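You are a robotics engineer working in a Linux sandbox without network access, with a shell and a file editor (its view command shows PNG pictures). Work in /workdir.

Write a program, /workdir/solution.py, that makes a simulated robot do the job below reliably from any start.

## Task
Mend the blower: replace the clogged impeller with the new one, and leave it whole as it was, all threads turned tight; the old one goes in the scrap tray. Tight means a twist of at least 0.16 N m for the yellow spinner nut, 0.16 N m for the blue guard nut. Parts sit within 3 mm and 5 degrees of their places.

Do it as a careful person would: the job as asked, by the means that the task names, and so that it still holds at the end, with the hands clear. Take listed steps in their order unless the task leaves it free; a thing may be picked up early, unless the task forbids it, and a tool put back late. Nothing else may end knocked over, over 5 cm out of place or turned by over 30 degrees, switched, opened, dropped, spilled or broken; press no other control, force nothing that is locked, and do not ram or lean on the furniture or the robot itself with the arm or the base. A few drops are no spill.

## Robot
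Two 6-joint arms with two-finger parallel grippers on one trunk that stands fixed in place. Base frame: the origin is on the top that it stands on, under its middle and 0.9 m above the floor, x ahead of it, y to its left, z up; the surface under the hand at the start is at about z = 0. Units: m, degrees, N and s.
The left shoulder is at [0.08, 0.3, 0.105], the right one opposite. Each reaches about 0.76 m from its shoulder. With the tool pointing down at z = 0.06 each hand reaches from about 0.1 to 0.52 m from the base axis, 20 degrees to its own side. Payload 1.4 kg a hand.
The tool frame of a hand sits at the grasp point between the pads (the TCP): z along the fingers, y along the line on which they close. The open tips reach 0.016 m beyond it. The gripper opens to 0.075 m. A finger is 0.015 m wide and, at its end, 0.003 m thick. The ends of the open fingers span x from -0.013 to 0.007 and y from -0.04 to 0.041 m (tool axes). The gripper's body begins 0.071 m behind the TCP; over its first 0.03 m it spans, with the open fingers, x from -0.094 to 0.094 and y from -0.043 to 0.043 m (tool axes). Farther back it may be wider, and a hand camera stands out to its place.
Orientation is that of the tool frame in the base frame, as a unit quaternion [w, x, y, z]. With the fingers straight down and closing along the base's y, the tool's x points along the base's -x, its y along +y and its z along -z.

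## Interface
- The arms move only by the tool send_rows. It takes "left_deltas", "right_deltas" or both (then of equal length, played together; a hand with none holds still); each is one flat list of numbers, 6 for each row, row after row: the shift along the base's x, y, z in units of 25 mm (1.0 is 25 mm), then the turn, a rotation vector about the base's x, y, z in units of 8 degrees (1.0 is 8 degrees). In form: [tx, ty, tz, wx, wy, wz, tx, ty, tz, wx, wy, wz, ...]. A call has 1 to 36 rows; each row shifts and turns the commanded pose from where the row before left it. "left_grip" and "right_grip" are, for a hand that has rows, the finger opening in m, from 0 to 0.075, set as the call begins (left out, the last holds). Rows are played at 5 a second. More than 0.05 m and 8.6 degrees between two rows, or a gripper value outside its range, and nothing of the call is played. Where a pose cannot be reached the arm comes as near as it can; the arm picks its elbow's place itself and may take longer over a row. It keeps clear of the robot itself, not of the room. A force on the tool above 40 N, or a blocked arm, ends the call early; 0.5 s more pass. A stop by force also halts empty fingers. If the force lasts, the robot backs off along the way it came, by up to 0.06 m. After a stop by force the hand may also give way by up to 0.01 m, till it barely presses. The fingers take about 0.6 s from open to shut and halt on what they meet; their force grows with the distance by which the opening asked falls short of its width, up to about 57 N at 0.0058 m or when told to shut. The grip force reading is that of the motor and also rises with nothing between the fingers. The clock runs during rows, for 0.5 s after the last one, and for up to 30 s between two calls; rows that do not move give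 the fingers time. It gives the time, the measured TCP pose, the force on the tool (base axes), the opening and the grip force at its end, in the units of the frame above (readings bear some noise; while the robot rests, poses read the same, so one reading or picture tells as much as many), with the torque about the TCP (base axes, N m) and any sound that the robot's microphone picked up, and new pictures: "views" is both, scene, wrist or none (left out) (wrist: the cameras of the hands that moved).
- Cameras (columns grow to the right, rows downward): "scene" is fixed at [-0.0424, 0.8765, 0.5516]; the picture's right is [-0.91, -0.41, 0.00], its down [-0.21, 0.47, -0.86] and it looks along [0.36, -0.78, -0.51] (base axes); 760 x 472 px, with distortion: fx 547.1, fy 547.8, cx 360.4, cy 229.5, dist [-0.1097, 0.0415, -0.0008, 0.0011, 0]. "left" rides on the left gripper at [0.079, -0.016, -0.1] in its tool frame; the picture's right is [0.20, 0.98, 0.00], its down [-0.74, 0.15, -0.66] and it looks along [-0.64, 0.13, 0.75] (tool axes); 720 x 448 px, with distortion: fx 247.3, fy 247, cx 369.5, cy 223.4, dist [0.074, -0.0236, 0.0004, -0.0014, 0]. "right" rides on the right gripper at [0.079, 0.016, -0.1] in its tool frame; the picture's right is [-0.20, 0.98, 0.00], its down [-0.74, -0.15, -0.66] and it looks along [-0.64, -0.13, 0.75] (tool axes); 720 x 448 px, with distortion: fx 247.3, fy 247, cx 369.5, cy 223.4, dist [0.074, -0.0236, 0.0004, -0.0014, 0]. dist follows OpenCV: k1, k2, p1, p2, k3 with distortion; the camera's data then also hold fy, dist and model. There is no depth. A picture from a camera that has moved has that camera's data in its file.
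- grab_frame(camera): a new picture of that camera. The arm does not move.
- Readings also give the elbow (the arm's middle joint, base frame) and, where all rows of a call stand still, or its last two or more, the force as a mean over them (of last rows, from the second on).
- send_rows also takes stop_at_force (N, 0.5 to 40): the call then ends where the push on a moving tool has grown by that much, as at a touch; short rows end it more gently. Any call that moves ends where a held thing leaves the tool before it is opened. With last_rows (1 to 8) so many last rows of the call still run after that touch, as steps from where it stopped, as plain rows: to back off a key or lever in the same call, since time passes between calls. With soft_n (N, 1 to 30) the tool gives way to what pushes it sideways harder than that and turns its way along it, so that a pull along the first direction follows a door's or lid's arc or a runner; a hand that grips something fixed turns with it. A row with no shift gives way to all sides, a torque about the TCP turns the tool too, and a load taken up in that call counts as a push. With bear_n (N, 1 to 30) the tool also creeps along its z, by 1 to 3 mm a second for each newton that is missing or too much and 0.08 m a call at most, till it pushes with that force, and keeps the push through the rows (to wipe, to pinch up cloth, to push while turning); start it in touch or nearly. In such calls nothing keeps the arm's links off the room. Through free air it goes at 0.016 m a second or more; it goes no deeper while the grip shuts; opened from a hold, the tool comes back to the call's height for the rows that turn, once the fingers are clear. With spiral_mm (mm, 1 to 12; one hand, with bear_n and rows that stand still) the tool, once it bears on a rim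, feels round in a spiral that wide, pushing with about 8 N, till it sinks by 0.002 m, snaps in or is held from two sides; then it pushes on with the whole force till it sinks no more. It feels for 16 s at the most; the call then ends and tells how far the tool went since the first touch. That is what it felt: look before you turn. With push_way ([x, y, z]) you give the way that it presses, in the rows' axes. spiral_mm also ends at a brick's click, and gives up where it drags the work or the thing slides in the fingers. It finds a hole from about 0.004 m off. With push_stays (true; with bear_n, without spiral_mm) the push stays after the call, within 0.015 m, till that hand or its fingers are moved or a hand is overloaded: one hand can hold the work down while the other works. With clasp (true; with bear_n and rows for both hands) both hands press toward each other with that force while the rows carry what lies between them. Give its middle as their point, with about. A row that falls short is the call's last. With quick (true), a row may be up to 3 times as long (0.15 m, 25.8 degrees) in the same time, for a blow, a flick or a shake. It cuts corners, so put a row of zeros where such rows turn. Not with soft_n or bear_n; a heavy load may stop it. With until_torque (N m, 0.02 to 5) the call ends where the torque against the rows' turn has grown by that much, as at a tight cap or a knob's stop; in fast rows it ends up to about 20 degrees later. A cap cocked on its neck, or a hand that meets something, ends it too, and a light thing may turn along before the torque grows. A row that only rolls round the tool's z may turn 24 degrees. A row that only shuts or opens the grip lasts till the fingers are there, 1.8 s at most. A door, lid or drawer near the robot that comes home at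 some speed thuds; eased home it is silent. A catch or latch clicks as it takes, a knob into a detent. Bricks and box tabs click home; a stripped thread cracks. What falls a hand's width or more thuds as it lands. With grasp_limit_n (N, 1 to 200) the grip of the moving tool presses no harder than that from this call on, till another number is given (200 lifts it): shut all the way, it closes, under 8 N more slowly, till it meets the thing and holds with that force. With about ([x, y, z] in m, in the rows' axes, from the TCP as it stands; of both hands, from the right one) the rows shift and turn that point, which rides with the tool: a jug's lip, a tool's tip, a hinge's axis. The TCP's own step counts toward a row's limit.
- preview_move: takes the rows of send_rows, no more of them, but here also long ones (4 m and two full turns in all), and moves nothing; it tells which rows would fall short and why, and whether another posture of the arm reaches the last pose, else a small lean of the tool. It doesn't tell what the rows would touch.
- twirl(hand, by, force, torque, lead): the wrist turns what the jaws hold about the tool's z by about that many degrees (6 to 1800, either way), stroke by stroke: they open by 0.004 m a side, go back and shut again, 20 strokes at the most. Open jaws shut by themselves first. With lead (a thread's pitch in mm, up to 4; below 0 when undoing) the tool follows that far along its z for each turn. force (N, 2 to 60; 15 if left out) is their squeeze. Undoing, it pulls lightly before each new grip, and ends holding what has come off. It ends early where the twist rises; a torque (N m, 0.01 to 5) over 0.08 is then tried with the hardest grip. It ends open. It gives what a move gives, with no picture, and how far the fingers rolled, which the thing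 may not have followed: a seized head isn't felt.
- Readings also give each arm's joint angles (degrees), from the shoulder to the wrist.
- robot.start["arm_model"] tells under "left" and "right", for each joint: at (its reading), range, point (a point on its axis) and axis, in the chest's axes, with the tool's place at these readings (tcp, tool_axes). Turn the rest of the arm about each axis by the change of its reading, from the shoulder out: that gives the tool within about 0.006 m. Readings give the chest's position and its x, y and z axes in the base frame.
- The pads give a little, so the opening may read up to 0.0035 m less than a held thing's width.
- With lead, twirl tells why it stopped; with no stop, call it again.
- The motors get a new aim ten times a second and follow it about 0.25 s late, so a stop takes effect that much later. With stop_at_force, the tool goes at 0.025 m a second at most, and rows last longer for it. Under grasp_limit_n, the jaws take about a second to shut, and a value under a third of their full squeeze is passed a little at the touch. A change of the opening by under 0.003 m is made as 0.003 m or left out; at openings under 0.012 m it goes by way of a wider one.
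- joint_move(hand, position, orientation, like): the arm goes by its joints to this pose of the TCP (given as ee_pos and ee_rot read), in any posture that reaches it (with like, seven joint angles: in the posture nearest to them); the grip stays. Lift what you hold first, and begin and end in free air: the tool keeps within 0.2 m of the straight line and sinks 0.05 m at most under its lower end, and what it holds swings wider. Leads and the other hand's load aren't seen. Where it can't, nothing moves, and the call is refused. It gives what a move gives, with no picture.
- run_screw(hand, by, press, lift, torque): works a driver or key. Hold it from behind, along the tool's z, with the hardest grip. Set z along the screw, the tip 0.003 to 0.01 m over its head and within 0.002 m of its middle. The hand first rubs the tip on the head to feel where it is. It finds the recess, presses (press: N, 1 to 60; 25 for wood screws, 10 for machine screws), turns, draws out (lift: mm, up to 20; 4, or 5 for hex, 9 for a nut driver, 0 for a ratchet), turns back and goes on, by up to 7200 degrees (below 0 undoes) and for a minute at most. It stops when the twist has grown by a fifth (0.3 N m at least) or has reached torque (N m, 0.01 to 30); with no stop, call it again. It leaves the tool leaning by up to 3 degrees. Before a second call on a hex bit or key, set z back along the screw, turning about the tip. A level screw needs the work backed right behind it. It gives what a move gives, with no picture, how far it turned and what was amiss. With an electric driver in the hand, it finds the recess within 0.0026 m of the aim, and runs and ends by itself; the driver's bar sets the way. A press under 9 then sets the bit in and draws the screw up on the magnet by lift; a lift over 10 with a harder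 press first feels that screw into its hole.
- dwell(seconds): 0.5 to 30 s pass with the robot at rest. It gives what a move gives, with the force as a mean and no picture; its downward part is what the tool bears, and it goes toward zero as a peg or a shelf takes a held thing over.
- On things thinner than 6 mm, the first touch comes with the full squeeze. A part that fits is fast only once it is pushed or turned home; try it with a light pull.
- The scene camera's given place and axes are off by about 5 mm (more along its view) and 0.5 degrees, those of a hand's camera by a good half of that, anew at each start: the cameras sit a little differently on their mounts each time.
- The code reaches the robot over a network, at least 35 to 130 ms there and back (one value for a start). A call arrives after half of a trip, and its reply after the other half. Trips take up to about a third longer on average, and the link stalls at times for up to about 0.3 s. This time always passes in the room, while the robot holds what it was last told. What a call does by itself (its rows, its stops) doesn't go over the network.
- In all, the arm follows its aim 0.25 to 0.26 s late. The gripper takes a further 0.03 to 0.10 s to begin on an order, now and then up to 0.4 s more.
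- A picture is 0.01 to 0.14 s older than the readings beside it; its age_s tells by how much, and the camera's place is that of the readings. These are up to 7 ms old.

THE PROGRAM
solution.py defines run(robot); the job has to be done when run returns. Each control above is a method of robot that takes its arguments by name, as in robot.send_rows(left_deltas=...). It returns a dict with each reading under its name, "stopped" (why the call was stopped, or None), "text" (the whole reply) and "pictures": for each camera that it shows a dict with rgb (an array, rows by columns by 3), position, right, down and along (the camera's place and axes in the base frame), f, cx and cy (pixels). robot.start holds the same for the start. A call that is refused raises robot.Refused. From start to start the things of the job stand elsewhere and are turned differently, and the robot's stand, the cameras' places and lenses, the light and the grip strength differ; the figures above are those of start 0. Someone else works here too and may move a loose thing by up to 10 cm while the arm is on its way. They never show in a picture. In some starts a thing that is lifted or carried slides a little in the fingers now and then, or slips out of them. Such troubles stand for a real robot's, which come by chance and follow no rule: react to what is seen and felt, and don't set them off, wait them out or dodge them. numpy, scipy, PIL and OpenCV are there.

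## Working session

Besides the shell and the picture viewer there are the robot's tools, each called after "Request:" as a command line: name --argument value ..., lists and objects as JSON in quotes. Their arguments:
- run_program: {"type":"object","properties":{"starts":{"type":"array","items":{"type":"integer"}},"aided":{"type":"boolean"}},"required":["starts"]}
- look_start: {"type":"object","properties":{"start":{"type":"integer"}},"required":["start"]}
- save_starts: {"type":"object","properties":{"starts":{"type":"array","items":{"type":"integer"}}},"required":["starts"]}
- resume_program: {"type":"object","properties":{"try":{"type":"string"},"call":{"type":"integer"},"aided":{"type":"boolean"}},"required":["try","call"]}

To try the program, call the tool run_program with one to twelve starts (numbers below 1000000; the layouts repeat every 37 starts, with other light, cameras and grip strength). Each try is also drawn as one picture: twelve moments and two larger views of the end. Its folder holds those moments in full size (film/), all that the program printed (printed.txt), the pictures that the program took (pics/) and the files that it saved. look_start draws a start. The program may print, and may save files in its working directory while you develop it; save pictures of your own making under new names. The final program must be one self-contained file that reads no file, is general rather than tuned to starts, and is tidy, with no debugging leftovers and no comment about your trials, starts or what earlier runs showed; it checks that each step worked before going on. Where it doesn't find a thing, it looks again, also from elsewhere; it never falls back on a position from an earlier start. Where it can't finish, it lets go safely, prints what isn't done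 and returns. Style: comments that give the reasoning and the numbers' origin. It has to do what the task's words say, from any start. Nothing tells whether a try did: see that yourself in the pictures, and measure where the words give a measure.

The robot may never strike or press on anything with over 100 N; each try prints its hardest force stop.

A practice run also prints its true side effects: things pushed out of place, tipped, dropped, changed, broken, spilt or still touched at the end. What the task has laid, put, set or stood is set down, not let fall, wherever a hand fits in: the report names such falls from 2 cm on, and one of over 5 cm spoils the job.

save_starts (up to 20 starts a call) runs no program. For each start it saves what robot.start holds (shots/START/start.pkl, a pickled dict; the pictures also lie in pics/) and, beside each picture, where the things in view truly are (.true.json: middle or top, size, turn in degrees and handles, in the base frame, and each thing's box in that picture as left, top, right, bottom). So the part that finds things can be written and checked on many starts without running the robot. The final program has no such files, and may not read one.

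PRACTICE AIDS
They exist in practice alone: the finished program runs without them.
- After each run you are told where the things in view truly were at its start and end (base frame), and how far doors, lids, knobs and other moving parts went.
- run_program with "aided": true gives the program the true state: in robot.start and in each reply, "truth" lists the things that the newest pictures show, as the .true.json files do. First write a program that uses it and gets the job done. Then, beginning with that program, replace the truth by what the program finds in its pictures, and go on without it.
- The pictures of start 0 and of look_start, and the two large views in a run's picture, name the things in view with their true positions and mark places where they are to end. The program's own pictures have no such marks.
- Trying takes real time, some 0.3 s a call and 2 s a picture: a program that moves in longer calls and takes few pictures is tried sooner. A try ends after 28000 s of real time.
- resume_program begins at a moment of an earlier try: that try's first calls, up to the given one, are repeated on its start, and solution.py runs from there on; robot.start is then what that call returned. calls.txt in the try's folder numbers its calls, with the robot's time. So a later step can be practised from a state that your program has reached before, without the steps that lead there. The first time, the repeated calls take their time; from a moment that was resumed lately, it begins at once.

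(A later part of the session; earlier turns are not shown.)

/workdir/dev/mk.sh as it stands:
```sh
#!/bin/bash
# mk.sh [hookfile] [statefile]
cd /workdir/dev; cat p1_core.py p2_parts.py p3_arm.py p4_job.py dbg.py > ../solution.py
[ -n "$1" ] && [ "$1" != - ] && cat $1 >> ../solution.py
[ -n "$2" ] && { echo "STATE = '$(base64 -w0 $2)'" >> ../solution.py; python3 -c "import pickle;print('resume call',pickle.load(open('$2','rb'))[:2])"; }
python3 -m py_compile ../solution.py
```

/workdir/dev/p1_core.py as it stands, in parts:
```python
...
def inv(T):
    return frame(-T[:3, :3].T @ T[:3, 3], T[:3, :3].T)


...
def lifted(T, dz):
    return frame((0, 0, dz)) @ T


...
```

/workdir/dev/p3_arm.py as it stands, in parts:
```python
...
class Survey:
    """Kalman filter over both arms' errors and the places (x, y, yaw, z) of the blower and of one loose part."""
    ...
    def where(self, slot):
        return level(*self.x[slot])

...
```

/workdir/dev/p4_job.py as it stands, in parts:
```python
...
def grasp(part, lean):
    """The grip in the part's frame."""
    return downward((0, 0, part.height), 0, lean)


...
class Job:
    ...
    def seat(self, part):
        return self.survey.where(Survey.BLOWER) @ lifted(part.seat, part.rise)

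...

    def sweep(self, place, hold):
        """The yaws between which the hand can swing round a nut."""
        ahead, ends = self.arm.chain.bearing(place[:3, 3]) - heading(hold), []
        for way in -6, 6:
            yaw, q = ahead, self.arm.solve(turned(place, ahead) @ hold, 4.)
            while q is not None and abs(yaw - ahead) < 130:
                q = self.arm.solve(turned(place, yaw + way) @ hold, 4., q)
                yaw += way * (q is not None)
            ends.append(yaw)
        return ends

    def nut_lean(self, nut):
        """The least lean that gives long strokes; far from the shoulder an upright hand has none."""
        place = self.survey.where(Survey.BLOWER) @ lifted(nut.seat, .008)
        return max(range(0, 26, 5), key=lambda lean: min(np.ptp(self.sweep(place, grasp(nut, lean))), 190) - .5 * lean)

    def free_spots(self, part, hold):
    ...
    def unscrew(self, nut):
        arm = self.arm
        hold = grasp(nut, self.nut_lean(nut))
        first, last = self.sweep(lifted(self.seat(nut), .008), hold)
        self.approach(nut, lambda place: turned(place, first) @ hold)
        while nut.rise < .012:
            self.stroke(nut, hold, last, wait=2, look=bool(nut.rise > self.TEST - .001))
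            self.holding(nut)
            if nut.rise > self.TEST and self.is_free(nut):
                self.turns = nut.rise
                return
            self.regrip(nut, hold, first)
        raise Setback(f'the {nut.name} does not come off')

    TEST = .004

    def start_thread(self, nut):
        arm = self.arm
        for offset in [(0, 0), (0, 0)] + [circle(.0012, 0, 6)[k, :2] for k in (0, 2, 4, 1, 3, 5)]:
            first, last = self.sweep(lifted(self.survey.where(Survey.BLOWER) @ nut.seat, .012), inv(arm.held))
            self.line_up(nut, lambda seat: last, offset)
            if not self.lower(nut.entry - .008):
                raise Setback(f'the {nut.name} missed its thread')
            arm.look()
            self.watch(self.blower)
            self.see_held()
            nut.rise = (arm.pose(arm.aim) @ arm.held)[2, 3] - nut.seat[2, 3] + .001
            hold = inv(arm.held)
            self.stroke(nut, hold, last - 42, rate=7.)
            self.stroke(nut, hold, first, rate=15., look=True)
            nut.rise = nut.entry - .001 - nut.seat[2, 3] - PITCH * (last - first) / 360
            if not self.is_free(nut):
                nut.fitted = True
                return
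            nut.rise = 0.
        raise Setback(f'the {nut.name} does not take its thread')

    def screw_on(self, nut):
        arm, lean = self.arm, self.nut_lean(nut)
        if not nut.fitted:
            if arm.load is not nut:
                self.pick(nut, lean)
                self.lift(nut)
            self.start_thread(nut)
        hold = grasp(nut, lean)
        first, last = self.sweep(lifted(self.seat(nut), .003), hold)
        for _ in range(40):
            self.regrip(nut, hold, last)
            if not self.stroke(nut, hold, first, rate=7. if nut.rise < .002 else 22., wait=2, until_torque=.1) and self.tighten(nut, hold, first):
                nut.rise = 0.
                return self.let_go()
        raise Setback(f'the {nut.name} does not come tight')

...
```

```bash
cd /workdir/dev; python3 - <<'E'
s=open('p4_job.py').read()
s=s.replace('''    def sweep(self, place, hold):
        """The yaws between which the hand can swing round a nut."""
''','''    def sweep(self, nut, hold):
        """The yaws between which the hand can swing round a nut, up to the end of its thread."""
        place = self.survey.where(Survey.BLOWER) @ lifted(nut.seat, .01)
''')
s=s.replace('''        place = self.survey.where(Survey.BLOWER) @ lifted(nut.seat, .008)
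        return max(range(0, 26, 5), key=lambda lean: min(np.ptp(self.sweep(place, grasp(nut, lean))), 190) - .5 * lean)
''','''        return max(range(0, 26, 5), key=lambda lean: min(np.ptp(self.sweep(nut, grasp(nut, lean - 3))), 190) - .5 * lean)
''')
s=s.replace("self.sweep(lifted(self.seat(nut), .008), hold)","self.sweep(nut, hold)").replace("self.sweep(lifted(self.survey.where(Survey.BLOWER) @ nut.seat, .012), inv(arm.held))","self.sweep(nut, inv(arm.held))").replace("self.sweep(lifted(self.seat(nut), .003), hold)","self.sweep(nut, hold)")
s=s.replace("    TEST = .004","    TEST = .003")
open('p4_job.py','w').write(s)
E
./mk.sh; python3 fake.py 10 23 26 31 34 4 0 2>&1 | grep -E '^[0-9]+ |Setback|Error' | cut -c1-100 | tr '\n' ';'
```

```text
10 ran to the end 865.3999999999995;23 ran to the end 888.6000000000006;26 ran to the end 889.9999999999994;31 ran to the end 870.9999999999994;34 ran to the end 891.3999999999995;4 ran to the end 864.7999999999989;0 ran to the end 876.7999999999986;
```

Request:
run_program --starts '[0,4,34,23]' --aided true

```text
start 0: the program ran to its end; ended at 486 s after 278 calls; force stops 0; side effects: none; picture: runs/009_start0/film.png
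truly, at the start (base frame, m): spare hood blower middle [0.292, 0.127, 0.064], turned -51.0 degrees; new impeller middle [0.218, 0.414, 0.026], turned 67.0 degrees; grey inlet guard middle [0.284, 0.121, 0.128], turned -51.0 degrees; yellow spinner nut middle [0.284, 0.121, 0.093], turned -51.0 degrees; blue guard nut middle [0.221, 0.197, 0.129], turned -51.0 degrees; blue guard nut middle [0.346, 0.045, 0.129], turned -51.0 degrees; clogged impeller middle [0.284, 0.121, 0.075], turned -51.0 degrees; scrap tray top [0.437, 0.417, 0.004], turned -86.0 degrees; new grease filter middle [0.39, -0.293, 0.004], its own corners [[0.212, -0.033, 0.005], [0.212, -0.555, 0.005], [0.569, -0.555, 0.005], [0.569, -0.032, 0.005]], 100% lying open; new carbon filter middle [0.378, -0.305, 0.002], its own corners [[0.199, -0.045, 0.002], [0.2, -0.567, 0.002], [0.557, -0.567, 0.002], [0.558, -0.044, 0.002]], 100% lying open; scrap tray middle [0.437, 0.417, 0.015], turned -86.0 degrees; saucepan middle [0.635, 0.28, 0.067], turned -90.0 degrees; scrubbing brush middle [0.665, -0.26, 0.042], turned -95.0 degrees; sponge middle [0.655, -0.393, 0.016]; washing-up liquid middle [0.68, -0.14, 0.113], turned -80.0 degrees; measuring jug middle [0.65, 0.56, 0.073], turned 110.0 degrees
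truly, at the end (base frame, m): spare hood blower middle [0.291, 0.128, 0.064], turned -51.0 degrees; new impeller middle [0.218, 0.414, 0.026], turned 67.0 degrees; grey inlet guard middle [0.189, 0.583, 0.012], turned 54.0 degrees; yellow spinner nut middle [0.288, 0.348, 0.008], turned -116.0 degrees; blue guard nut middle [0.339, 0.288, 0.008], turned -84.0 degrees; blue guard nut middle [0.265, 0.297, 0.008], turned 48.0 degrees; clogged impeller middle [0.431, 0.418, 0.03], turned -36.0 degrees; scrap tray middle [0.437, 0.417, 0.015], turned -86.0 degrees; top drawer unit drawer middle [0.157, -0.477, -0.122], slid to 0.0 (shut 0.0, open 0.475); teaspoon middle [0.05, 0.12, 0.007], turned -86.0 degrees; new carbon filter middle [0.378, -0.305, 0.002], its own corners [[0.199, -0.045, 0.002], [0.2, -0.567, 0.002], [0.557, -0.567, 0.002], [0.558, -0.044, 0.002]], 100% lying open; saucepan middle [0.635, 0.28, 0.067], turned -90.0 degrees; new grease filter middle [0.39, -0.293, 0.004], its own corners [[0.212, -0.033, 0.005], [0.212, -0.555, 0.005], [0.569, -0.555, 0.005], [0.569, -0.032, 0.005]], 100% lying open
truly, parts that move: top drawer unit drawer slides from 0 (shut) to 475 (open) mm: 0 at the start, 0 to 0 on the way, 0 at the end; dial turns from 0 (shut) to 355 (open) degrees: 0 at the start, 0 to 0 on the way, 0 at the end
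step 7 aise Setback(f'the fingers met something on the way to the {part.name}')
<run_path>.Setback: the fingers met something on the way to the new impeller

start 4: the program ran to its end; ended at 522 s after 296 calls; force stops 0; side effects: none; picture: runs/009_start4/film.png
truly, at the start (base frame, m): spare hood blower middle [0.273, -0.119, 0.064], turned -87.0 degrees; new impeller middle [0.172, 0.172, 0.026], turned -178.0 degrees; grey inlet guard middle [0.262, -0.119, 0.128], turned -87.0 degrees; yellow spinner nut middle [0.262, -0.119, 0.093], turned -87.0 degrees; blue guard nut middle [0.258, -0.022, 0.129], turned -87.0 degrees; blue guard nut middle [0.267, -0.217, 0.129], turned -87.0 degrees; clogged impeller middle [0.262, -0.119, 0.075], turned -87.0 degrees; scrap tray top [0.389, 0.187, 0.004], turned -86.0 degrees; scrap tray middle [0.389, 0.187, 0.015], turned -86.0 degrees; measuring jug middle [0.6, 0.31, 0.073], turned 110.0 degrees; washing-up liquid middle [0.63, -0.39, 0.113], turned -80.0 degrees; dial middle [0.65, -0.3, 0.048], turned to 0.0 degrees (shut 0.0, open 355.0); kitchen timer middle [0.65, -0.3, 0.017], turned -90.0 degrees; new grease filter middle [0.34, -0.543, 0.004], its own corners [[0.162, -0.283, 0.005], [0.162, -0.805, 0.005], [0.519, -0.805, 0.005], [0.519, -0.282, 0.005]], 100% lying open; saucepan middle [0.585, 0.03, 0.067], turned -90.0 degrees; new carbon filter middle [0.328, -0.555, 0.002], its own corners [[0.149, -0.295, 0.002], [0.15, -0.817, 0.002], [0.507, -0.817, 0.002], [0.508, -0.294, 0.002]], 100% lying open
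truly, at the end (base frame, m): spare hood blower middle [0.275, -0.118, 0.064], turned -88.0 degrees; new impeller middle [0.265, -0.118, 0.075], turned 147.0 degrees; grey inlet guard middle [0.04, -0.528, 0.012], turned 136.0 degrees; yellow spinner nut middle [0.148, 0.175, 0.008], turned 146.0 degrees; blue guard nut middle [0.124, -0.013, 0.008], turned -128.0 degrees; blue guard nut middle [0.439, -0.198, 0.008], turned -77.0 degrees; clogged impeller middle [0.387, 0.191, 0.03], turned -33.0 degrees; scrap tray top [0.389, 0.187, 0.004], turned -86.0 degrees; teaspoon middle [0.0, -0.13, 0.007], turned -86.0 degrees; scrap tray middle [0.389, 0.187, 0.015], turned -86.0 degrees
truly, parts that move: dial turns from 0 (shut) to 355 (open) degrees: 0 at the start, 0 to 0 on the way, 0 at the end
step 8 ^^
  File "solution.py", line 523, in send
    raise Setback(f'the {lost.name} left the fingers')
<run_path>.Setback: the yellow nut left the fingers

start 34: the program ran to its end; ended at 331 s after 189 calls; force stops 0; side effects: blower nut1 is still touched; picture: runs/009_start34/film.png
truly, at the start (base frame, m): spare hood blower middle [0.196, -0.155, 0.064], turned -90.0 degrees; new impeller middle [0.161, 0.136, 0.026], turned 157.0 degrees; grey inlet guard middle [0.186, -0.155, 0.128], turned -90.0 degrees; yellow spinner nut middle [0.186, -0.155, 0.093], turned -90.0 degrees; blue guard nut middle [0.186, -0.057, 0.129], turned -90.0 degrees; blue guard nut middle [0.186, -0.253, 0.129], turned -90.0 degrees; clogged impeller middle [0.186, -0.155, 0.075], turned -90.0 degrees; scrap tray top [0.388, 0.194, 0.004], turned -90.0 degrees; scrap tray middle [0.388, 0.194, 0.015], turned -90.0 degrees; measuring jug middle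 [0.6, 0.31, 0.073], turned 110.0 degrees; washing-up liquid middle [0.63, -0.39, 0.113], turned -80.0 degrees; dial middle [0.65, -0.3, 0.048], turned to 0.0 degrees (shut 0.0, open 355.0); kitchen timer middle [0.65, -0.3, 0.017], turned -90.0 degrees; new grease filter middle [0.34, -0.543, 0.004], its own corners [[0.162, -0.283, 0.005], [0.162, -0.805, 0.005], [0.519, -0.805, 0.005], [0.519, -0.282, 0.005]], 100% lying open; saucepan middle [0.585, 0.03, 0.067], turned -90.0 degrees; new carbon filter middle [0.328, -0.555, 0.002], its own corners [[0.149, -0.295, 0.002], [0.15, -0.817, 0.002], [0.507, -0.817, 0.002], [0.508, -0.294, 0.002]], 100% lying open
truly, at the end (base frame, m): spare hood blower middle [0.194, -0.183, 0.064], turned -90.0 degrees; new impeller middle [0.161, 0.136, 0.026], turned 157.0 degrees; grey inlet guard middle [0.184, -0.183, 0.128], turned -90.0 degrees; yellow spinner nut middle [0.184, -0.183, 0.093], turned -90.0 degrees; blue guard nut middle [0.368, -0.235, 0.008], turned -80.0 degrees; blue guard nut middle [0.196, -0.282, 0.152], turned -31.0 degrees; clogged impeller middle [0.184, -0.183, 0.075], turned -90.0 degrees; scrap tray top [0.388, 0.194, 0.004], turned -90.0 degrees; teaspoon middle [0.0, -0.13, 0.007], turned -86.0 degrees; new grease filter middle [0.341, -0.546, 0.004], its own corners [[0.161, -0.293, 0.007], [0.165, -0.809, 0.005], [0.521, -0.806, 0.005], [0.517, -0.283, 0.005]], 100% lying open; new carbon filter middle [0.329, -0.558, 0.002], its own corners [[0.148, -0.299, 0.002], [0.153, -0.821, 0.002], [0.51, -0.819, 0.002], [0.506, -0.295, 0.002]], 100% lying open
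truly, parts that move: dial turns from 0 (shut) to 355 (open) degrees: 0 at the start, 0 to 0 on the way, 0 at the end
step 3 ^^^^^^^^^^^^^^^^^^^
  File "solution.py", line 497, in eased
    raise Setback('a place is out of reach')
<run_path>.Setback: a place is out of reach

start 23: the program ran to its end; ended at 125 s after 25 calls; force stops 0; side effects: none; picture: runs/009_start23/film.png
truly, at the start (base frame, m): spare hood blower middle [0.388, -0.129, 0.064], turned -101.0 degrees; new impeller middle [0.207, 0.143, 0.026], turned -142.0 degrees; grey inlet guard middle [0.378, -0.127, 0.128], turned -101.0 degrees; yellow spinner nut middle [0.378, -0.127, 0.093], turned -101.0 degrees; blue guard nut middle [0.397, -0.031, 0.129], turned -101.0 degrees; blue guard nut middle [0.359, -0.223, 0.129], turned -101.0 degrees; clogged impeller middle [0.378, -0.127, 0.075], turned -101.0 degrees; scrap tray top [0.402, 0.128, 0.004], turned -116.0 degrees; scrap tray middle [0.402, 0.128, 0.015], turned -116.0 degrees; measuring jug middle [0.65, 0.31, 0.073], turned 110.0 degrees; new grease filter middle [0.39, -0.543, 0.004], its own corners [[0.212, -0.283, 0.005], [0.212, -0.805, 0.005], [0.569, -0.805, 0.005], [0.569, -0.282, 0.005]], 100% lying open; new carbon filter middle [0.378, -0.555, 0.002], its own corners [[0.199, -0.295, 0.002], [0.2, -0.817, 0.002], [0.557, -0.817, 0.002], [0.558, -0.294, 0.002]], 100% lying open; washing-up liquid middle [0.68, -0.39, 0.113], turned -80.0 degrees; dial middle [0.7, -0.3, 0.048], turned to 0.0 degrees (shut 0.0, open 355.0); kitchen timer middle [0.7, -0.3, 0.017], turned -90.0 degrees; saucepan middle [0.635, 0.03, 0.067], turned -90.0 degrees
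truly, at the end (base frame, m): spare hood blower middle [0.388, -0.129, 0.064], turned -101.0 degrees; new impeller middle [0.207, 0.143, 0.026], turned -142.0 degrees; grey inlet guard middle [0.378, -0.127, 0.128], turned -101.0 degrees; yellow spinner nut middle [0.378, -0.127, 0.093], turned -101.0 degrees; blue guard nut middle [0.397, -0.031, 0.129], turned -101.0 degrees; blue guard nut middle [0.359, -0.223, 0.129], turned -101.0 degrees; clogged impeller middle [0.378, -0.127, 0.075], turned -101.0 degrees; scrap tray top [0.402, 0.128, 0.004], turned -116.0 degrees; new carbon filter middle [0.378, -0.555, 0.002], its own corners [[0.199, -0.295, 0.002], [0.2, -0.817, 0.002], [0.557, -0.817, 0.002], [0.558, -0.294, 0.002]], 100% lying open; new grease filter middle [0.39, -0.543, 0.004], its own corners [[0.212, -0.283, 0.005], [0.212, -0.805, 0.005], [0.569, -0.805, 0.005], [0.569, -0.282, 0.005]], 100% lying open; teaspoon middle [0.05, -0.13, 0.007], turned -86.0 degrees
truly, parts that move: dial turns from 0 (shut) to 355 (open) degrees: 0 at the start, 0 to 0 on the way, 0 at the end; top drawer unit drawer slides from 0 (shut) to 475 (open) mm: 0 at the start, 0 to 0 on the way, 0 at the end
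step 0  "solution.py", line 838, in search
    raise Setback(f'the {thing.name} is nowhere to be seen')
<run_path>.Setback: the blower is nowhere to be seen
```

```bash
cd /workdir/runs; grep -n '=====' 009_start4/notes.txt | cut -c1-60; sed -n 1,75p 009_start4/notes.txt | cut -c1-190
```

```text
1:#0 t=0 ===== 0 get_bearings
33:#12 t=33 ===== 1 look_round
46:#16 t=52 ===== 2 take_nut blue nut
149:#79 t=169 ===== 3 take_nut blue nut
241:#136 t=284 ===== 4 take_guard
274:#157 t=319 ===== 5 take_nut yellow nut
356:#209 t=421 ===== 6 scrap_old
396:#237 t=459 ===== 7 fit_new
470:#287 t=509 ===== 8 screw_on yellow nut
#0 t=0 ===== 0 get_bearings
#1 t=2 get_bearings<<module> l [399.0 296.7 199.0] y-0 l15 miss [0.3 -1.1 -1.0 0.1 0.1 -0.1] F [-0.3 0.0 -1.2] Mz 0.01 w74.9 P 
#1 t=2      fingers True share 0.84 n 79 chi 0 [0.9 -0.9 1.5 0.0 0.1 0.1] err [0.0 0.0 0.0 0.0 0.0 0.0 0.0 0.0 0.0 0.9 -0.9 1.5 0.0 0.1 0.1]
#2 t=3 get_bearings<<module> r [398.8 -297.9 199.5] y-0 l15 miss [0.5 -0.0 -0.5 -0.0 0.0 -0.0] F [0.2 -0.6 0.5] Mz 0.01 w74.9 P 
#2 t=3      fingers True share 0.91 n 86 chi 0 [-1.1 1.0 0.5 0.1 0.1 -0.0] err [0.0 0.0 0.0 0.0 0.0 0.0 0.0 0.0 0.0 -1.0 1.0 0.5 0.1 0.1 -0.0]
#3 t=7 travel<get_bearings l [323.3 203.7 199.4] y-89 l12 miss [0.1 -0.4 -0.6 -0.0 0.1 0.2] F [0.8 0.8 -0.7] Mz 0.00 w74.9 P 
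#3 t=7      fingers True share 0.94 n 88 chi 0 [0.2 -0.2 0.2 -0.1 -0.1 -0.0] err [0.0 0.0 0.0 0.0 0.0 0.0 0.0 0.0 0.0 1.0 -1.0 1.6 -0.0 0.0 0.0]
#3 t=7      spot blower None 0.00 
#3 t=7      watch blower False 
#4 t=14 travel<rest l [127.6 550.9 200.0] y75 l13 miss [0.2 -0.2 -0.0 0.1 0.1 -0.3] F [0.4 2.9 2.1] Mz -0.06 w74.9  
#5 t=19 travel<get_bearings r [323.2 -204.8 199.6] y89 l13 miss [-0.0 -0.4 -0.4 0.3 0.0 -0.1] F [1.4 0.9 1.8] Mz 0.03 w74.9 P 
#5 t=19      fingers True share 0.78 n 73 chi 0 [0.0 -0.1 -0.0 0.0 -0.0 -0.1] err [0.0 0.0 0.0 0.0 0.0 0.0 0.0 0.0 0.0 -1.0 0.9 0.5 0.1 0.0 -0.1]
#5 t=19      spot blower [259.0 -115.7 -85.4] 218.00 est-truth [-3.0 3.3 -85.0] yaw -85/-87 tilt 0
#5 t=19      obs ok share 0.84 n 218 chi 0 [-2.6 -2.8 1.9 0.5 -0.5 0.0] [261.7 -116.3 -85.4 0.0]
#5 t=19      watch blower True est-truth [-0.3 2.7 -85.0] yaw -85/-87 tilt 0
#6 t=20 travel<rest l [127.5 550.9 199.9] y75 l13 miss [0.1 -0.2 -0.1 0.1 0.1 -0.3] F [0.0 1.1 0.6] Mz -0.02 w74.9  
#7 t=22 travel<get_bearings r [261.8 -116.1 185.7] y122 l7 miss [0.1 0.2 0.7 -0.0 0.0 -0.3] F [0.9 1.1 0.8] Mz 0.00 w74.9 P 
#7 t=22      fingers True share 0.88 n 83 chi 0 [-0.1 -0.1 0.2 0.0 0.0 -0.0] err [0.0 0.1 -0.1 -0.3 0.6 -0.2 -0.0 0.0 0.7 -1.0 0.9 0.6 0.2 0.1 -0.1]
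#7 t=22      obs ok share 0.82 n 275 chi 2 [2.8 -2.0 0.9 0.3 -0.2 0.0] [263.3 -116.7 -87.2 0.0]
#8 t=26 travel<get_bearings r [293.2 -89.0 185.5] y42 l10 miss [0.2 0.9 0.5 0.1 -0.0 0.0] F [2.2 2.0 2.2] Mz 0.04 w74.9 P 
#8 t=26      fingers True share 0.86 n 81 chi 0 [0.0 0.1 0.1 0.0 0.0 0.0] err [0.1 -0.2 -0.3 0.3 1.1 1.6 -0.1 0.0 1.7 -1.1 1.0 0.6 0.2 0.1 -0.1]
#8 t=26      obs ok share 0.83 n 241 chi 5 [-1.1 -1.5 -0.9 0.1 -0.2 0.1] [263.6 -116.6 -87.7 0.0]
#9 t=27 travel<get_bearings r [293.2 -88.3 199.6] y42 l15 miss [0.3 0.3 -0.4 -0.3 0.1 0.2] F [0.6 0.7 0.7] Mz -0.02 w74.9  
#10 t=28 travel<get_bearings r [247.4 -128.7 184.4] y42 l10 miss [-1.3 1.3 -0.6 0.2 -0.2 0.0] F [-0.1 -0.3 0.0] Mz -0.02 w74.9 P 
#10 t=28      fingers True share 0.82 n 77 chi 0 [-0.1 0.0 0.0 0.0 -0.0 -0.0] err [0.1 0.1 -0.9 0.6 1.4 2.1 -0.1 0.0 0.9 -0.8 1.1 0.7 0.2 -0.0 -0.1]
#10 t=28      obs ok share 0.81 n 284 chi 2 [0.3 -0.3 -0.3 0.1 -0.1 0.1] [263.9 -116.6 -87.8 0.0]
#11 t=29 travel<get_bearings r [247.8 -129.3 198.4] y42 l13 miss [0.2 -0.5 -1.6 0.0 -0.1 0.0] F [0.2 -0.5 -0.5] Mz -0.01 w74.9  
#12 t=33 travel<get_bearings r [264.0 -116.8 185.2] y-38 l8 miss [0.1 -0.3 0.2 0.0 -0.2 0.3] F [-0.2 0.5 0.7] Mz 0.04 w74.9 P 
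#12 t=33      fingers True share 0.84 n 79 chi 0 [-0.1 -0.1 -0.0 -0.0 -0.0 -0.0] err [0.1 -0.0 -0.7 0.5 1.4 2.1 -0.1 0.0 0.9 -0.8 1.0 0.7 0.2 -0.0 -0.1]
#12 t=33      obs ok share 0.89 n 290 chi 5 [-0.9 -1.4 -0.2 0.2 -0.1 0.1] [264.4 -117.5 -87.6 0.0]
#12 t=33      obs ok share 0.88 n 289 chi 1 [-0.6 -0.7 -0.1 0.1 -0.1 0.1] [264.9 -118.0 -87.7 0.0]
#12 t=33      watch blower True est-truth [2.9 1.0 -85.0] yaw -88/-87 tilt 0
#12 t=33 ===== 1 look_round
#13 t=36 travel<look_round r [334.9 -347.6 199.8] y-90 l12 miss [-1.0 1.1 -0.2 0.1 0.2 0.0] F [-0.7 0.8 -1.5] Mz -0.02 w74.9 P 
#13 t=36      spot new impeller None 0.00 
#13 t=36      spot scrap tray None 0.00 
#14 t=39 travel<look_round r [178.6 -552.9 201.2] y-145 l13 miss [0.1 1.0 1.2 -0.0 -0.0 0.1] F [0.6 0.3 0.5] Mz -0.01 w74.9 P 
#14 t=39      spot new impeller None 0.00 
#14 t=39      spot scrap tray None 0.00 
#15 t=46 travel<look_round r [156.3 -562.6 200.2] y10 l12 miss [0.4 0.6 0.2 0.2 -0.3 -0.1] F [-0.5 1.2 -1.1] Mz -0.01 w74.9 P 
#15 t=46      spot new impeller None 0.00 
#15 t=46      spot scrap tray None 0.00 
#16 t=52 travel<look_round r [218.7 -69.4 198.1] y90 l12 miss [-2.0 1.3 -1.9 -0.1 0.1 0.2] F [-1.6 -1.8 -1.0] Mz 0.01 w74.9 P 
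#16 t=52      spot new impeller [174.5 174.1 0.1] 54.00 est-truth [2.5 2.1 0.0] yaw 0/-178 tilt 0
#16 t=52      spot scrap tray [381.0 192.0 -0.0] 0.41 est-truth [-8.0 5.0 0.0] yaw -0/-86 tilt 0
#16 t=52 ===== 2 take_nut blue nut
#17 t=57 travel<approach r [260.4 -19.6 191.2] y-29 l19 miss [-0.6 0.5 -1.8 0.0 0.1 0.2] F [-1.7 -1.3 -0.6] Mz 0.01 w42.1 P 
#17 t=57      obs ok share 0.81 n 271 chi 2 [-1.3 -1.2 -0.3 -0.1 -0.1 0.0] [265.8 -118.3 -87.7 0.0]
#17 t=57      watch blue nut True est-truth [3.8 0.7 -85.0] yaw -88/-87 tilt 0
#18 t=58 travel<approach r [262.7 -21.4 154.5] y-29 l16 miss [0.8 -1.1 -0.5 0.1 -0.3 0.2] F [1.5 0.6 1.4] Mz -0.01 w42.1 P 
#18 t=58      obs ok share 0.78 n 227 chi 1 [-0.3 1.0 0.0 -0.0 0.0 -0.3] [265.6 -118.2 -87.4 0.0]
#18 t=58      watch blue nut True est-truth [3.6 0.8 -85.0] yaw -87/-87 tilt 0
#19 t=59 approach<unscrew r [260.2 -22.9 131.4] y-30 l15 miss [-0.9 -2.6 -1.6 -0.2 0.0 0.0] F [-1.4 -3.0 -1.9] Mz 0.00 w42.1  
#20 t=60 settle<approach r [261.0 -20.5 133.7] y-30 l15 miss [-0.2 -0.2 0.7 -0.1 -0.0 0.0] F [-0.9 -1.7 -0.2] Mz 0.05 w42.1  
#21 t=63 stroke<unscrew r [259.5 -18.8 133.4] y138 l16 miss [-1.7 1.5 -0.0 0.5 0.4 -0.3] F [-2.8 -1.6 -0.8] Mz -0.04 w24.1  
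#22 t=66 stroke<regrip r [260.9 -20.6 132.7] y-30 l15 miss [-0.3 -0.3 -0.8 0.0 0.0 0.0] F [-1.3 -3.0 -0.7] Mz 0.05 w42.1 P 
#22 t=66      obs ok share 0.68 n 183 chi 1 [0.6 0.9 -0.2 -0.0 0.0 -0.1] [265.0 -117.5 -87.3 0.0]
#22 t=66      watch blower True est-truth [3.0 1.5 -85.0] yaw -87/-87 tilt 0
#23 t=66 settle<regrip r [259.7 -18.9 134.0] y-29 l15 miss [-0.7 0.7 0.5 0.1 0.1 0.2] F [0.0 -1.8 0.0] Mz 0.02 w42.1  
#24 t=69 stroke<unscrew r [259.8 -18.9 134.0] y138 l15 miss [-0.7 0.8 0.0 0.4 0.1 -0.5] F [-1.5 -0.1 1.6] Mz -0.02 w23.4  
#25 t=72 stroke<regrip r [259.6 -20.1 132.3] y-30 l15 miss [-0.8 -0.4 -1.6 0.2 -0.1 0.1] F [-1.5 -1.0 -1.2] Mz 0.03 w42.5 P 
#25 t=72      obs ok share 0.73 n 194 chi 0 [0.2 0.3 -0.2 -0.0 0.1 -0.1] [264.8 -117.2 -87.3 0.0]
#25 t=72      watch blower True est-truth [2.8 1.8 -85.0] yaw -87/-87 tilt 0
#26 t=73 settle<regrip r [260.6 -18.7 134.8] y-30 l15 miss [0.4 0.7 0.8 -0.1 0.0 -0.2] F [-0.9 -2.8 -1.3] Mz 0.04 w42.5  
#27 t=76 stroke<unscrew r [259.6 -18.5 134.2] y138 l15 miss [-0.5 0.9 -0.2 0.1 -0.0 -0.1] F [-3.4 -4.1 0.1] Mz -0.02 w24.5  
#28 t=79 stroke<regrip r [260.0 -18.9 134.3] y-29 l15 miss [-0.1 0.4 -0.0 0.3 -0.0 0.3] F [1.3 1.9 1.3] Mz 0.04 w42.5 P 
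#28 t=79      obs ok share 0.72 n 194 chi 1 [-0.1 -0.1 -0.5 -0.0 -0.0 0.0] [264.8 -117.2 -87.3 0.0]
#28 t=79      watch blower True est-truth [2.8 1.8 -85.0] yaw -87/-87 tilt 0
#29 t=82 stroke<unscrew r [259.3 -18.5 134.3] y138 l15 miss [-0.9 0.8 -0.5 0.5 -0.1 -0.1] F [0.8 0.0 4.1] Mz -0.07 w24.5  
#30 t=84 stroke<regrip r [260.4 -19.0 134.7] y-30 l15 miss [0.2 0.2 -0.1 0.1 0.0 0.1] F [-1.9 -2.8 -2.1] Mz 0.07 w41.8 P 
#30 t=84      obs ok share 0.71 n 191 chi 0 [0.1 0.2 -0.1 -0.0 0.0 0.0] [264.5 -117.1 -87.3 0.0]
#30 t=84      watch blower True est-truth [2.5 1.9 -85.0] yaw -87/-87 tilt 0
#31 t=87 stroke<unscrew r [259.6 -18.4 134.9] y138 l15 miss [-0.3 0.7 -0.4 0.2 0.1 -0.1] F [-2.9 -1.9 0.6] Mz -0.04 w23.4  
#32 t=90 stroke<regrip r [260.4 -20.0 134.4] y-30 l15 miss [0.5 -0.8 -0.9 0.2 0.0 0.0] F [-1.7 -3.5 -1.8] Mz 0.03 w41.4 P 
#32 t=90      obs ok share 0.69 n 186 chi 0 [-0.1 -0.8 0.0 -0.0 0.0 0.1] [264.9 -117.3 -87.5 0.0]
```

View /workdir/runs/009_start4/film.png

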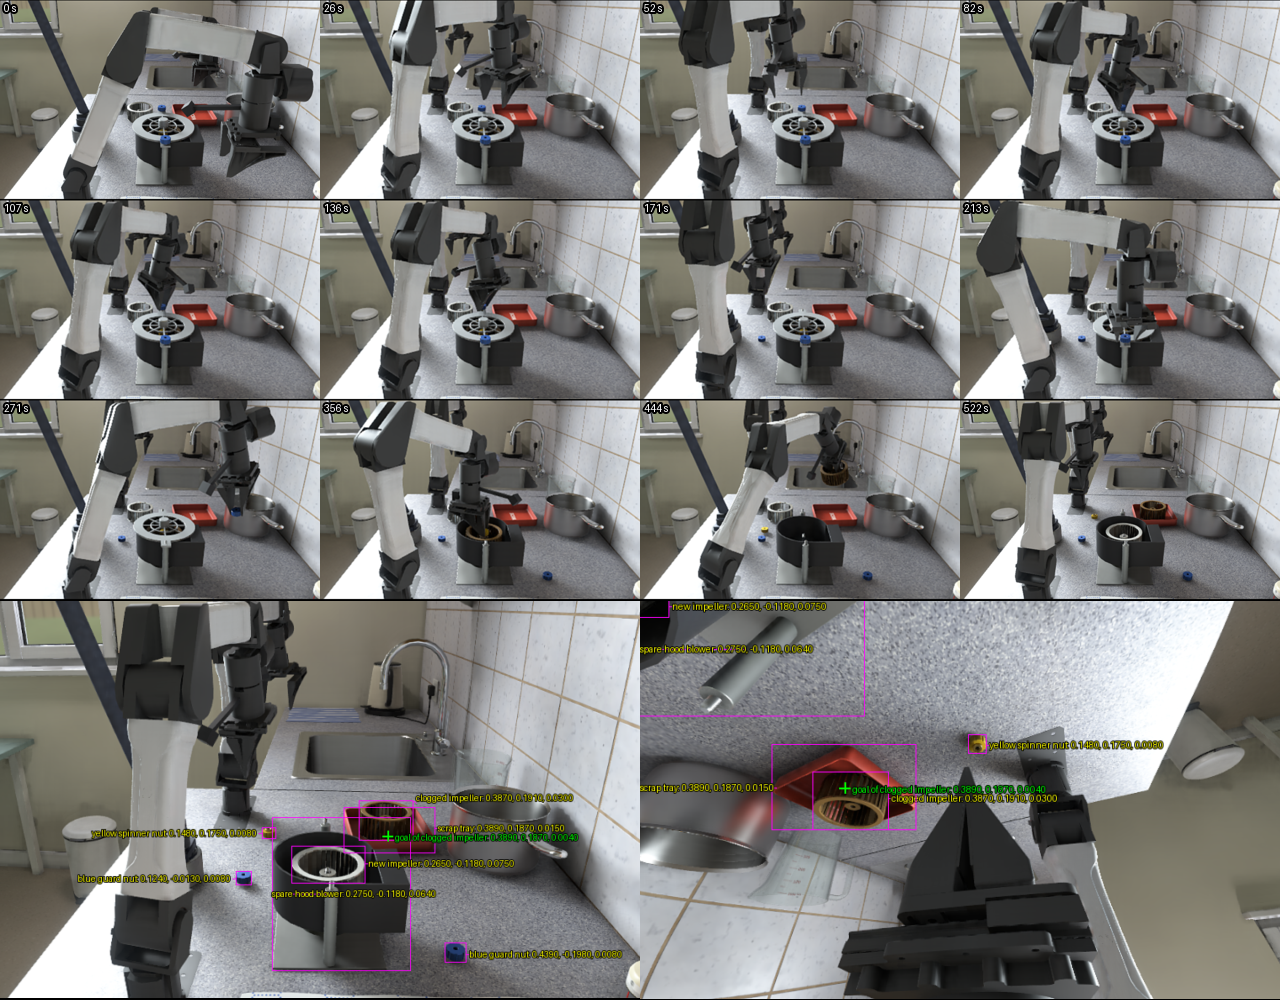

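```bash
cd /workdir/runs; sed -n 76,148p 009_start4/notes.txt | grep -v -E 'watch blower|obs ok' | cut -c1-170
```

```text
#33 t=93 stroke<unscrew r [259.5 -17.9 135.3] y138 l15 miss [-1.0 1.5 -0.5 0.1 0.3 0.1] F [-4.3 -2.9 -0.1] Mz -0.01 w23.8 P 
#34 t=96 stroke<regrip r [260.8 -19.1 135.7] y-29 l15 miss [0.3 0.3 -0.1 0.1 0.1 0.2] F [1.7 2.2 0.7] Mz 0.05 w41.8 P 
#35 t=99 stroke<unscrew r [259.0 -17.7 135.8] y138 l15 miss [-1.2 1.5 -0.4 0.3 0.3 -0.1] F [-4.4 -4.9 -0.8] Mz -0.06 w24.5 P 
#36 t=100 is_free<unscrew r [258.8 -17.4 136.3] y138 l15 miss [-1.4 1.9 -3.5 0.2 0.4 0.1] F [-2.8 -3.4 -5.3] Mz -0.02 w24.8 P 
#37 t=101 is_free<unscrew r [259.8 -18.0 135.3] y138 l15 miss [-0.4 1.2 -0.5 0.4 0.1 0.1] F [1.9 3.5 4.1] Mz 0.05 w24.8  
#37 t=101      is_free False rise 3.26 [0.1 0.5]
#38 t=104 stroke<regrip r [259.5 -19.6 136.1] y-30 l15 miss [-0.7 -0.3 -0.1 0.2 0.1 0.1] F [-0.3 -3.6 -1.5] Mz 0.02 w41.8 P 
#39 t=107 stroke<unscrew r [258.9 -17.8 136.5] y138 l15 miss [-1.3 1.3 -0.3 0.3 0.1 -0.4] F [-3.3 -2.9 -1.1] Mz -0.05 w24.5 P 
#40 t=108 is_free<unscrew r [259.8 -18.1 137.1] y138 l15 miss [-0.4 0.9 -3.3 0.1 0.2 -0.1] F [-2.0 -1.4 -7.8] Mz -0.01 w24.5 P 
#41 t=108 is_free<unscrew r [260.3 -18.8 136.7] y138 l15 miss [0.1 0.3 0.2 0.2 -0.0 -0.0] F [1.5 1.5 3.8] Mz 0.01 w24.5  
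#41 t=108      is_free False rise 3.73 [-0.0 0.7]
#42 t=112 stroke<regrip r [259.6 -19.1 137.6] y-29 l15 miss [-0.6 -0.1 0.9 -0.1 0.1 0.2] F [-2.2 -2.8 -2.0] Mz 0.00 w42.5 P 
#43 t=113 settle<regrip r [261.0 -19.3 136.1] y-30 l15 miss [0.4 -0.1 -0.6 -0.1 -0.1 -0.2] F [-0.2 -1.3 -0.5] Mz 0.02 w42.5  
#44 t=115 stroke<unscrew r [259.6 -18.0 136.6] y138 l15 miss [-1.0 1.2 -0.6 0.2 0.2 -0.3] F [-3.4 -1.9 0.4] Mz -0.01 w23.0 P 
#45 t=116 is_free<unscrew r [259.9 -18.0 137.2] y138 l15 miss [-0.7 1.2 -3.4 -0.0 0.3 -0.2] F [-3.1 -3.1 -9.7] Mz -0.01 w23.0 P 
#46 t=117 is_free<unscrew r [260.7 -18.6 136.8] y138 l15 miss [0.1 0.6 0.1 0.2 0.1 -0.2] F [1.8 1.3 3.3] Mz -0.05 w23.0  
#46 t=117      is_free False rise 4.20 [-0.1 0.6]
#47 t=120 stroke<regrip r [259.9 -19.6 137.2] y-29 l15 miss [-0.7 -0.4 0.0 -0.0 -0.0 0.2] F [-0.6 -2.5 -2.0] Mz 0.02 w42.1 P 
#48 t=123 stroke<unscrew r [259.2 -17.4 137.6] y138 l15 miss [-1.0 1.5 -0.1 0.4 0.2 -0.4] F [-3.3 -3.1 -1.0] Mz -0.06 w24.1 P 
#49 t=124 is_free<unscrew r [259.4 -17.3 138.4] y138 l15 miss [-0.8 1.6 -3.2 0.0 0.4 -0.1] F [-3.3 -3.5 -7.6] Mz -0.05 w24.1 P 
#50 t=125 is_free<unscrew r [260.3 -18.1 137.7] y138 l15 miss [0.1 0.8 0.1 0.2 0.2 -0.2] F [1.7 1.9 3.8] Mz -0.03 w24.1  
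#50 t=125      is_free False rise 4.66 [0.1 0.8]
#51 t=128 stroke<regrip r [259.9 -18.8 137.2] y-30 l15 miss [-0.3 0.1 -0.5 0.2 0.0 0.1] F [-1.3 -3.5 -2.1] Mz 0.02 w42.1 P 
#52 t=131 stroke<unscrew r [260.0 -17.8 138.3] y138 l15 miss [-0.7 0.9 0.2 0.3 0.0 -0.2] F [1.9 1.9 1.6] Mz -0.05 w24.8 P 
#53 t=132 is_free<unscrew r [260.2 -17.9 138.7] y138 l15 miss [-0.4 0.9 -3.6 0.1 0.1 0.1] F [-3.4 -4.3 -12.1] Mz 0.00 w24.8 P 
#54 t=133 is_free<unscrew r [261.3 -18.8 137.8] y138 l15 miss [0.6 0.0 -0.5 0.2 -0.1 0.1] F [0.7 2.0 0.3] Mz 0.00 w24.8  
#54 t=133      is_free False rise 5.13 [0.2 0.4]
#55 t=136 stroke<regrip r [260.1 -19.8 138.0] y-30 l15 miss [-0.5 -1.1 -0.2 0.0 0.0 0.1] F [-1.2 -2.5 -2.5] Mz 0.05 w41.8 P 
#56 t=136 settle<regrip r [261.5 -18.8 137.9] y-30 l15 miss [0.7 -0.1 -0.2 0.1 -0.0 0.1] F [-1.6 -1.3 -1.4] Mz 0.02 w41.8  
#57 t=139 stroke<unscrew r [260.0 -17.4 138.1] y138 l16 miss [-0.8 1.2 -0.5 0.6 0.3 -0.2] F [-3.0 -0.5 0.6] Mz -0.05 w24.1 P 
#58 t=140 is_free<unscrew r [260.2 -16.5 139.3] y138 l15 miss [-0.7 2.1 -2.8 0.3 0.4 0.0] F [2.1 2.3 -4.0] Mz 0.03 w24.1 P 
#59 t=141 is_free<unscrew r [260.8 -17.1 140.0] y139 l15 miss [-0.1 1.6 -5.1 -0.0 0.3 0.2] F [-1.8 -2.4 -12.9] Mz 0.06 w24.1 P 
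#60 t=142 is_free<unscrew r [261.9 -17.1 138.2] y138 l15 miss [1.0 1.6 0.1 0.7 -0.2 0.0] F [3.6 4.4 6.5] Mz 0.02 w24.1  
#60 t=142      is_free False rise 5.59 [0.3 1.9]
#61 t=145 stroke<regrip r [260.7 -20.0 138.2] y-30 l15 miss [-0.2 -1.3 -0.4 0.2 -0.0 0.0] F [1.3 1.2 1.3] Mz -0.02 w42.1 P 
#62 t=146 settle<regrip r [263.2 -18.7 137.9] y-30 l15 miss [0.9 -0.4 -0.7 -0.2 0.1 0.0] F [-0.8 -2.0 -1.2] Mz -0.03 w42.1  
#63 t=149 stroke<unscrew r [261.4 -16.4 138.8] y138 l15 miss [-1.0 1.9 -0.3 0.3 0.2 -0.1] F [-2.3 -1.7 -0.4] Mz -0.01 w23.4 P 
#64 t=150 is_free<unscrew r [261.4 -17.1 142.0] y138 l15 miss [-1.0 1.2 -0.7 0.2 0.3 -0.1] F [-0.9 -0.7 -1.5] Mz -0.01 w23.4 P 
#64 t=150      is_free True rise 6.06 [3.1 3.3]
#65 t=151 lift<take_nut r [260.3 -17.1 151.1] y138 l15 miss [-2.1 1.2 -1.7 0.3 0.2 0.1] F [-1.2 -1.4 -0.7] Mz 0.03 w23.4  
#66 t=153 lift<take_nut r [260.7 -17.7 166.0] y138 l16 miss [-1.7 0.6 -1.8 -0.3 0.3 -0.1] F [1.3 0.9 0.6] Mz -0.01 w23.4 P 
#66 t=153      held share 0.43 n 12 chi 2 [-3.9 0.4 1.3 0.1 -4.7 0.1] to seat [0.4 0.1 33.3 5.0 2.7 -133.6] tilt 4.5 est-truth [2.4 2.3 -0.2] yaw 138/-67 tilt 4
#67 t=153 travel<park r [259.5 -17.4 198.6] y138 l20 miss [-1.2 0.3 -1.4 -0.2 0.1 0.1] F [-1.3 -0.7 -2.3] Mz -0.04 w23.4  
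#68 t=156 travel<park r [126.1 -7.9 200.4] y77 l15 miss [-0.4 -0.8 0.4 -0.0 0.1 0.1] F [0.0 2.8 2.4] Mz 0.03 w23.4  
#69 t=158 travel<park r [125.1 -7.4 52.2] y77 l15 miss [-1.3 -0.3 -0.0 -0.1 0.1 -0.0] F [0.6 0.0 0.3] Mz 0.04 w23.4 P 
#69 t=158      held share 0.50 n 14 chi 5 [-5.6 -0.2 4.0 -0.1 11.1 0.2] to seat [-137.6 8.9 -80.5 0.2 0.1 165.3] tilt 0.1 est-truth [0.7 4.6 -0.0] yaw 77/-128 tilt 0
#70 t=160 put_down<park r [125.5 -7.9 19.8] y77 l15 miss [-1.0 -0.8 0.6 -0.0 0.1 -0.1] F [-0.4 -0.1 0.8] Mz -0.01 w23.4  
#71 t=161 lower<put_down r [125.6 -7.9 18.0] y77 l15 miss [-0.8 -0.8 0.7 -0.2 -0.0 -0.1] F [0.7 -0.6 -0.3] Mz 0.01 w23.4  
#72 t=162 lower<put_down r [126.2 -8.2 15.4] y77 l15 miss [-0.6 -1.5 0.2 -0.3 -0.1 -0.2] F [-0.1 -0.4 0.7] Mz -0.01 w23.4  
#73 t=163 lower<put_down r [126.2 -7.5 13.0] y77 l15 miss [-0.8 -1.4 -0.2 -0.4 -0.1 -0.3] F [-0.8 -0.5 0.8] Mz -0.03 w23.4  
#74 t=164 lower<put_down r [126.4 -7.1 11.7] y77 l15 miss [-0.7 -1.2 0.5 -0.3 0.2 -0.0] F [-0.3 0.4 6.3] Mz -0.01 w23.4  
#75 t=165 lower<put_down r [125.7 -7.4 11.2] y78 l15 miss [-1.5 -1.5 2.0 -0.2 0.3 0.2] F [0.0 1.2 10.8] Mz 0.01 w23.4  
#76 t=165 let_go<put_down r [126.0 -7.3 11.5] y77 l16 miss [-1.1 -1.4 0.3 -0.1 0.2 0.1] F [0.8 -0.8 4.4] Mz 0.00 w23.4  
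#77 t=167 let_go<put_down r [125.6 -7.1 12.0] y77 l16 miss [-1.5 -1.2 0.8 -0.1 0.2 0.1] F [0.1 0.1 0.1] Mz -0.01 w42.5  
#78 t=168 let_go<put_down r [127.7 -5.9 30.8] y77 l16 miss [0.6 -0.0 -0.4 -0.1 0.2 0.1] F [-0.9 -0.5 -1.9] Mz -0.03 w42.5  
#79 t=169 let_go<put_down r [127.6 -7.7 68.4] y77 l15 miss [0.5 -1.8 -2.8 -0.2 0.3 0.1] F [0.4 0.1 -1.6] Mz 0.00 w42.5 P 
#79 t=169      watch blue nut True est-truth [0.7 5.1 0.0] yaw 78/-128 tilt 0
```

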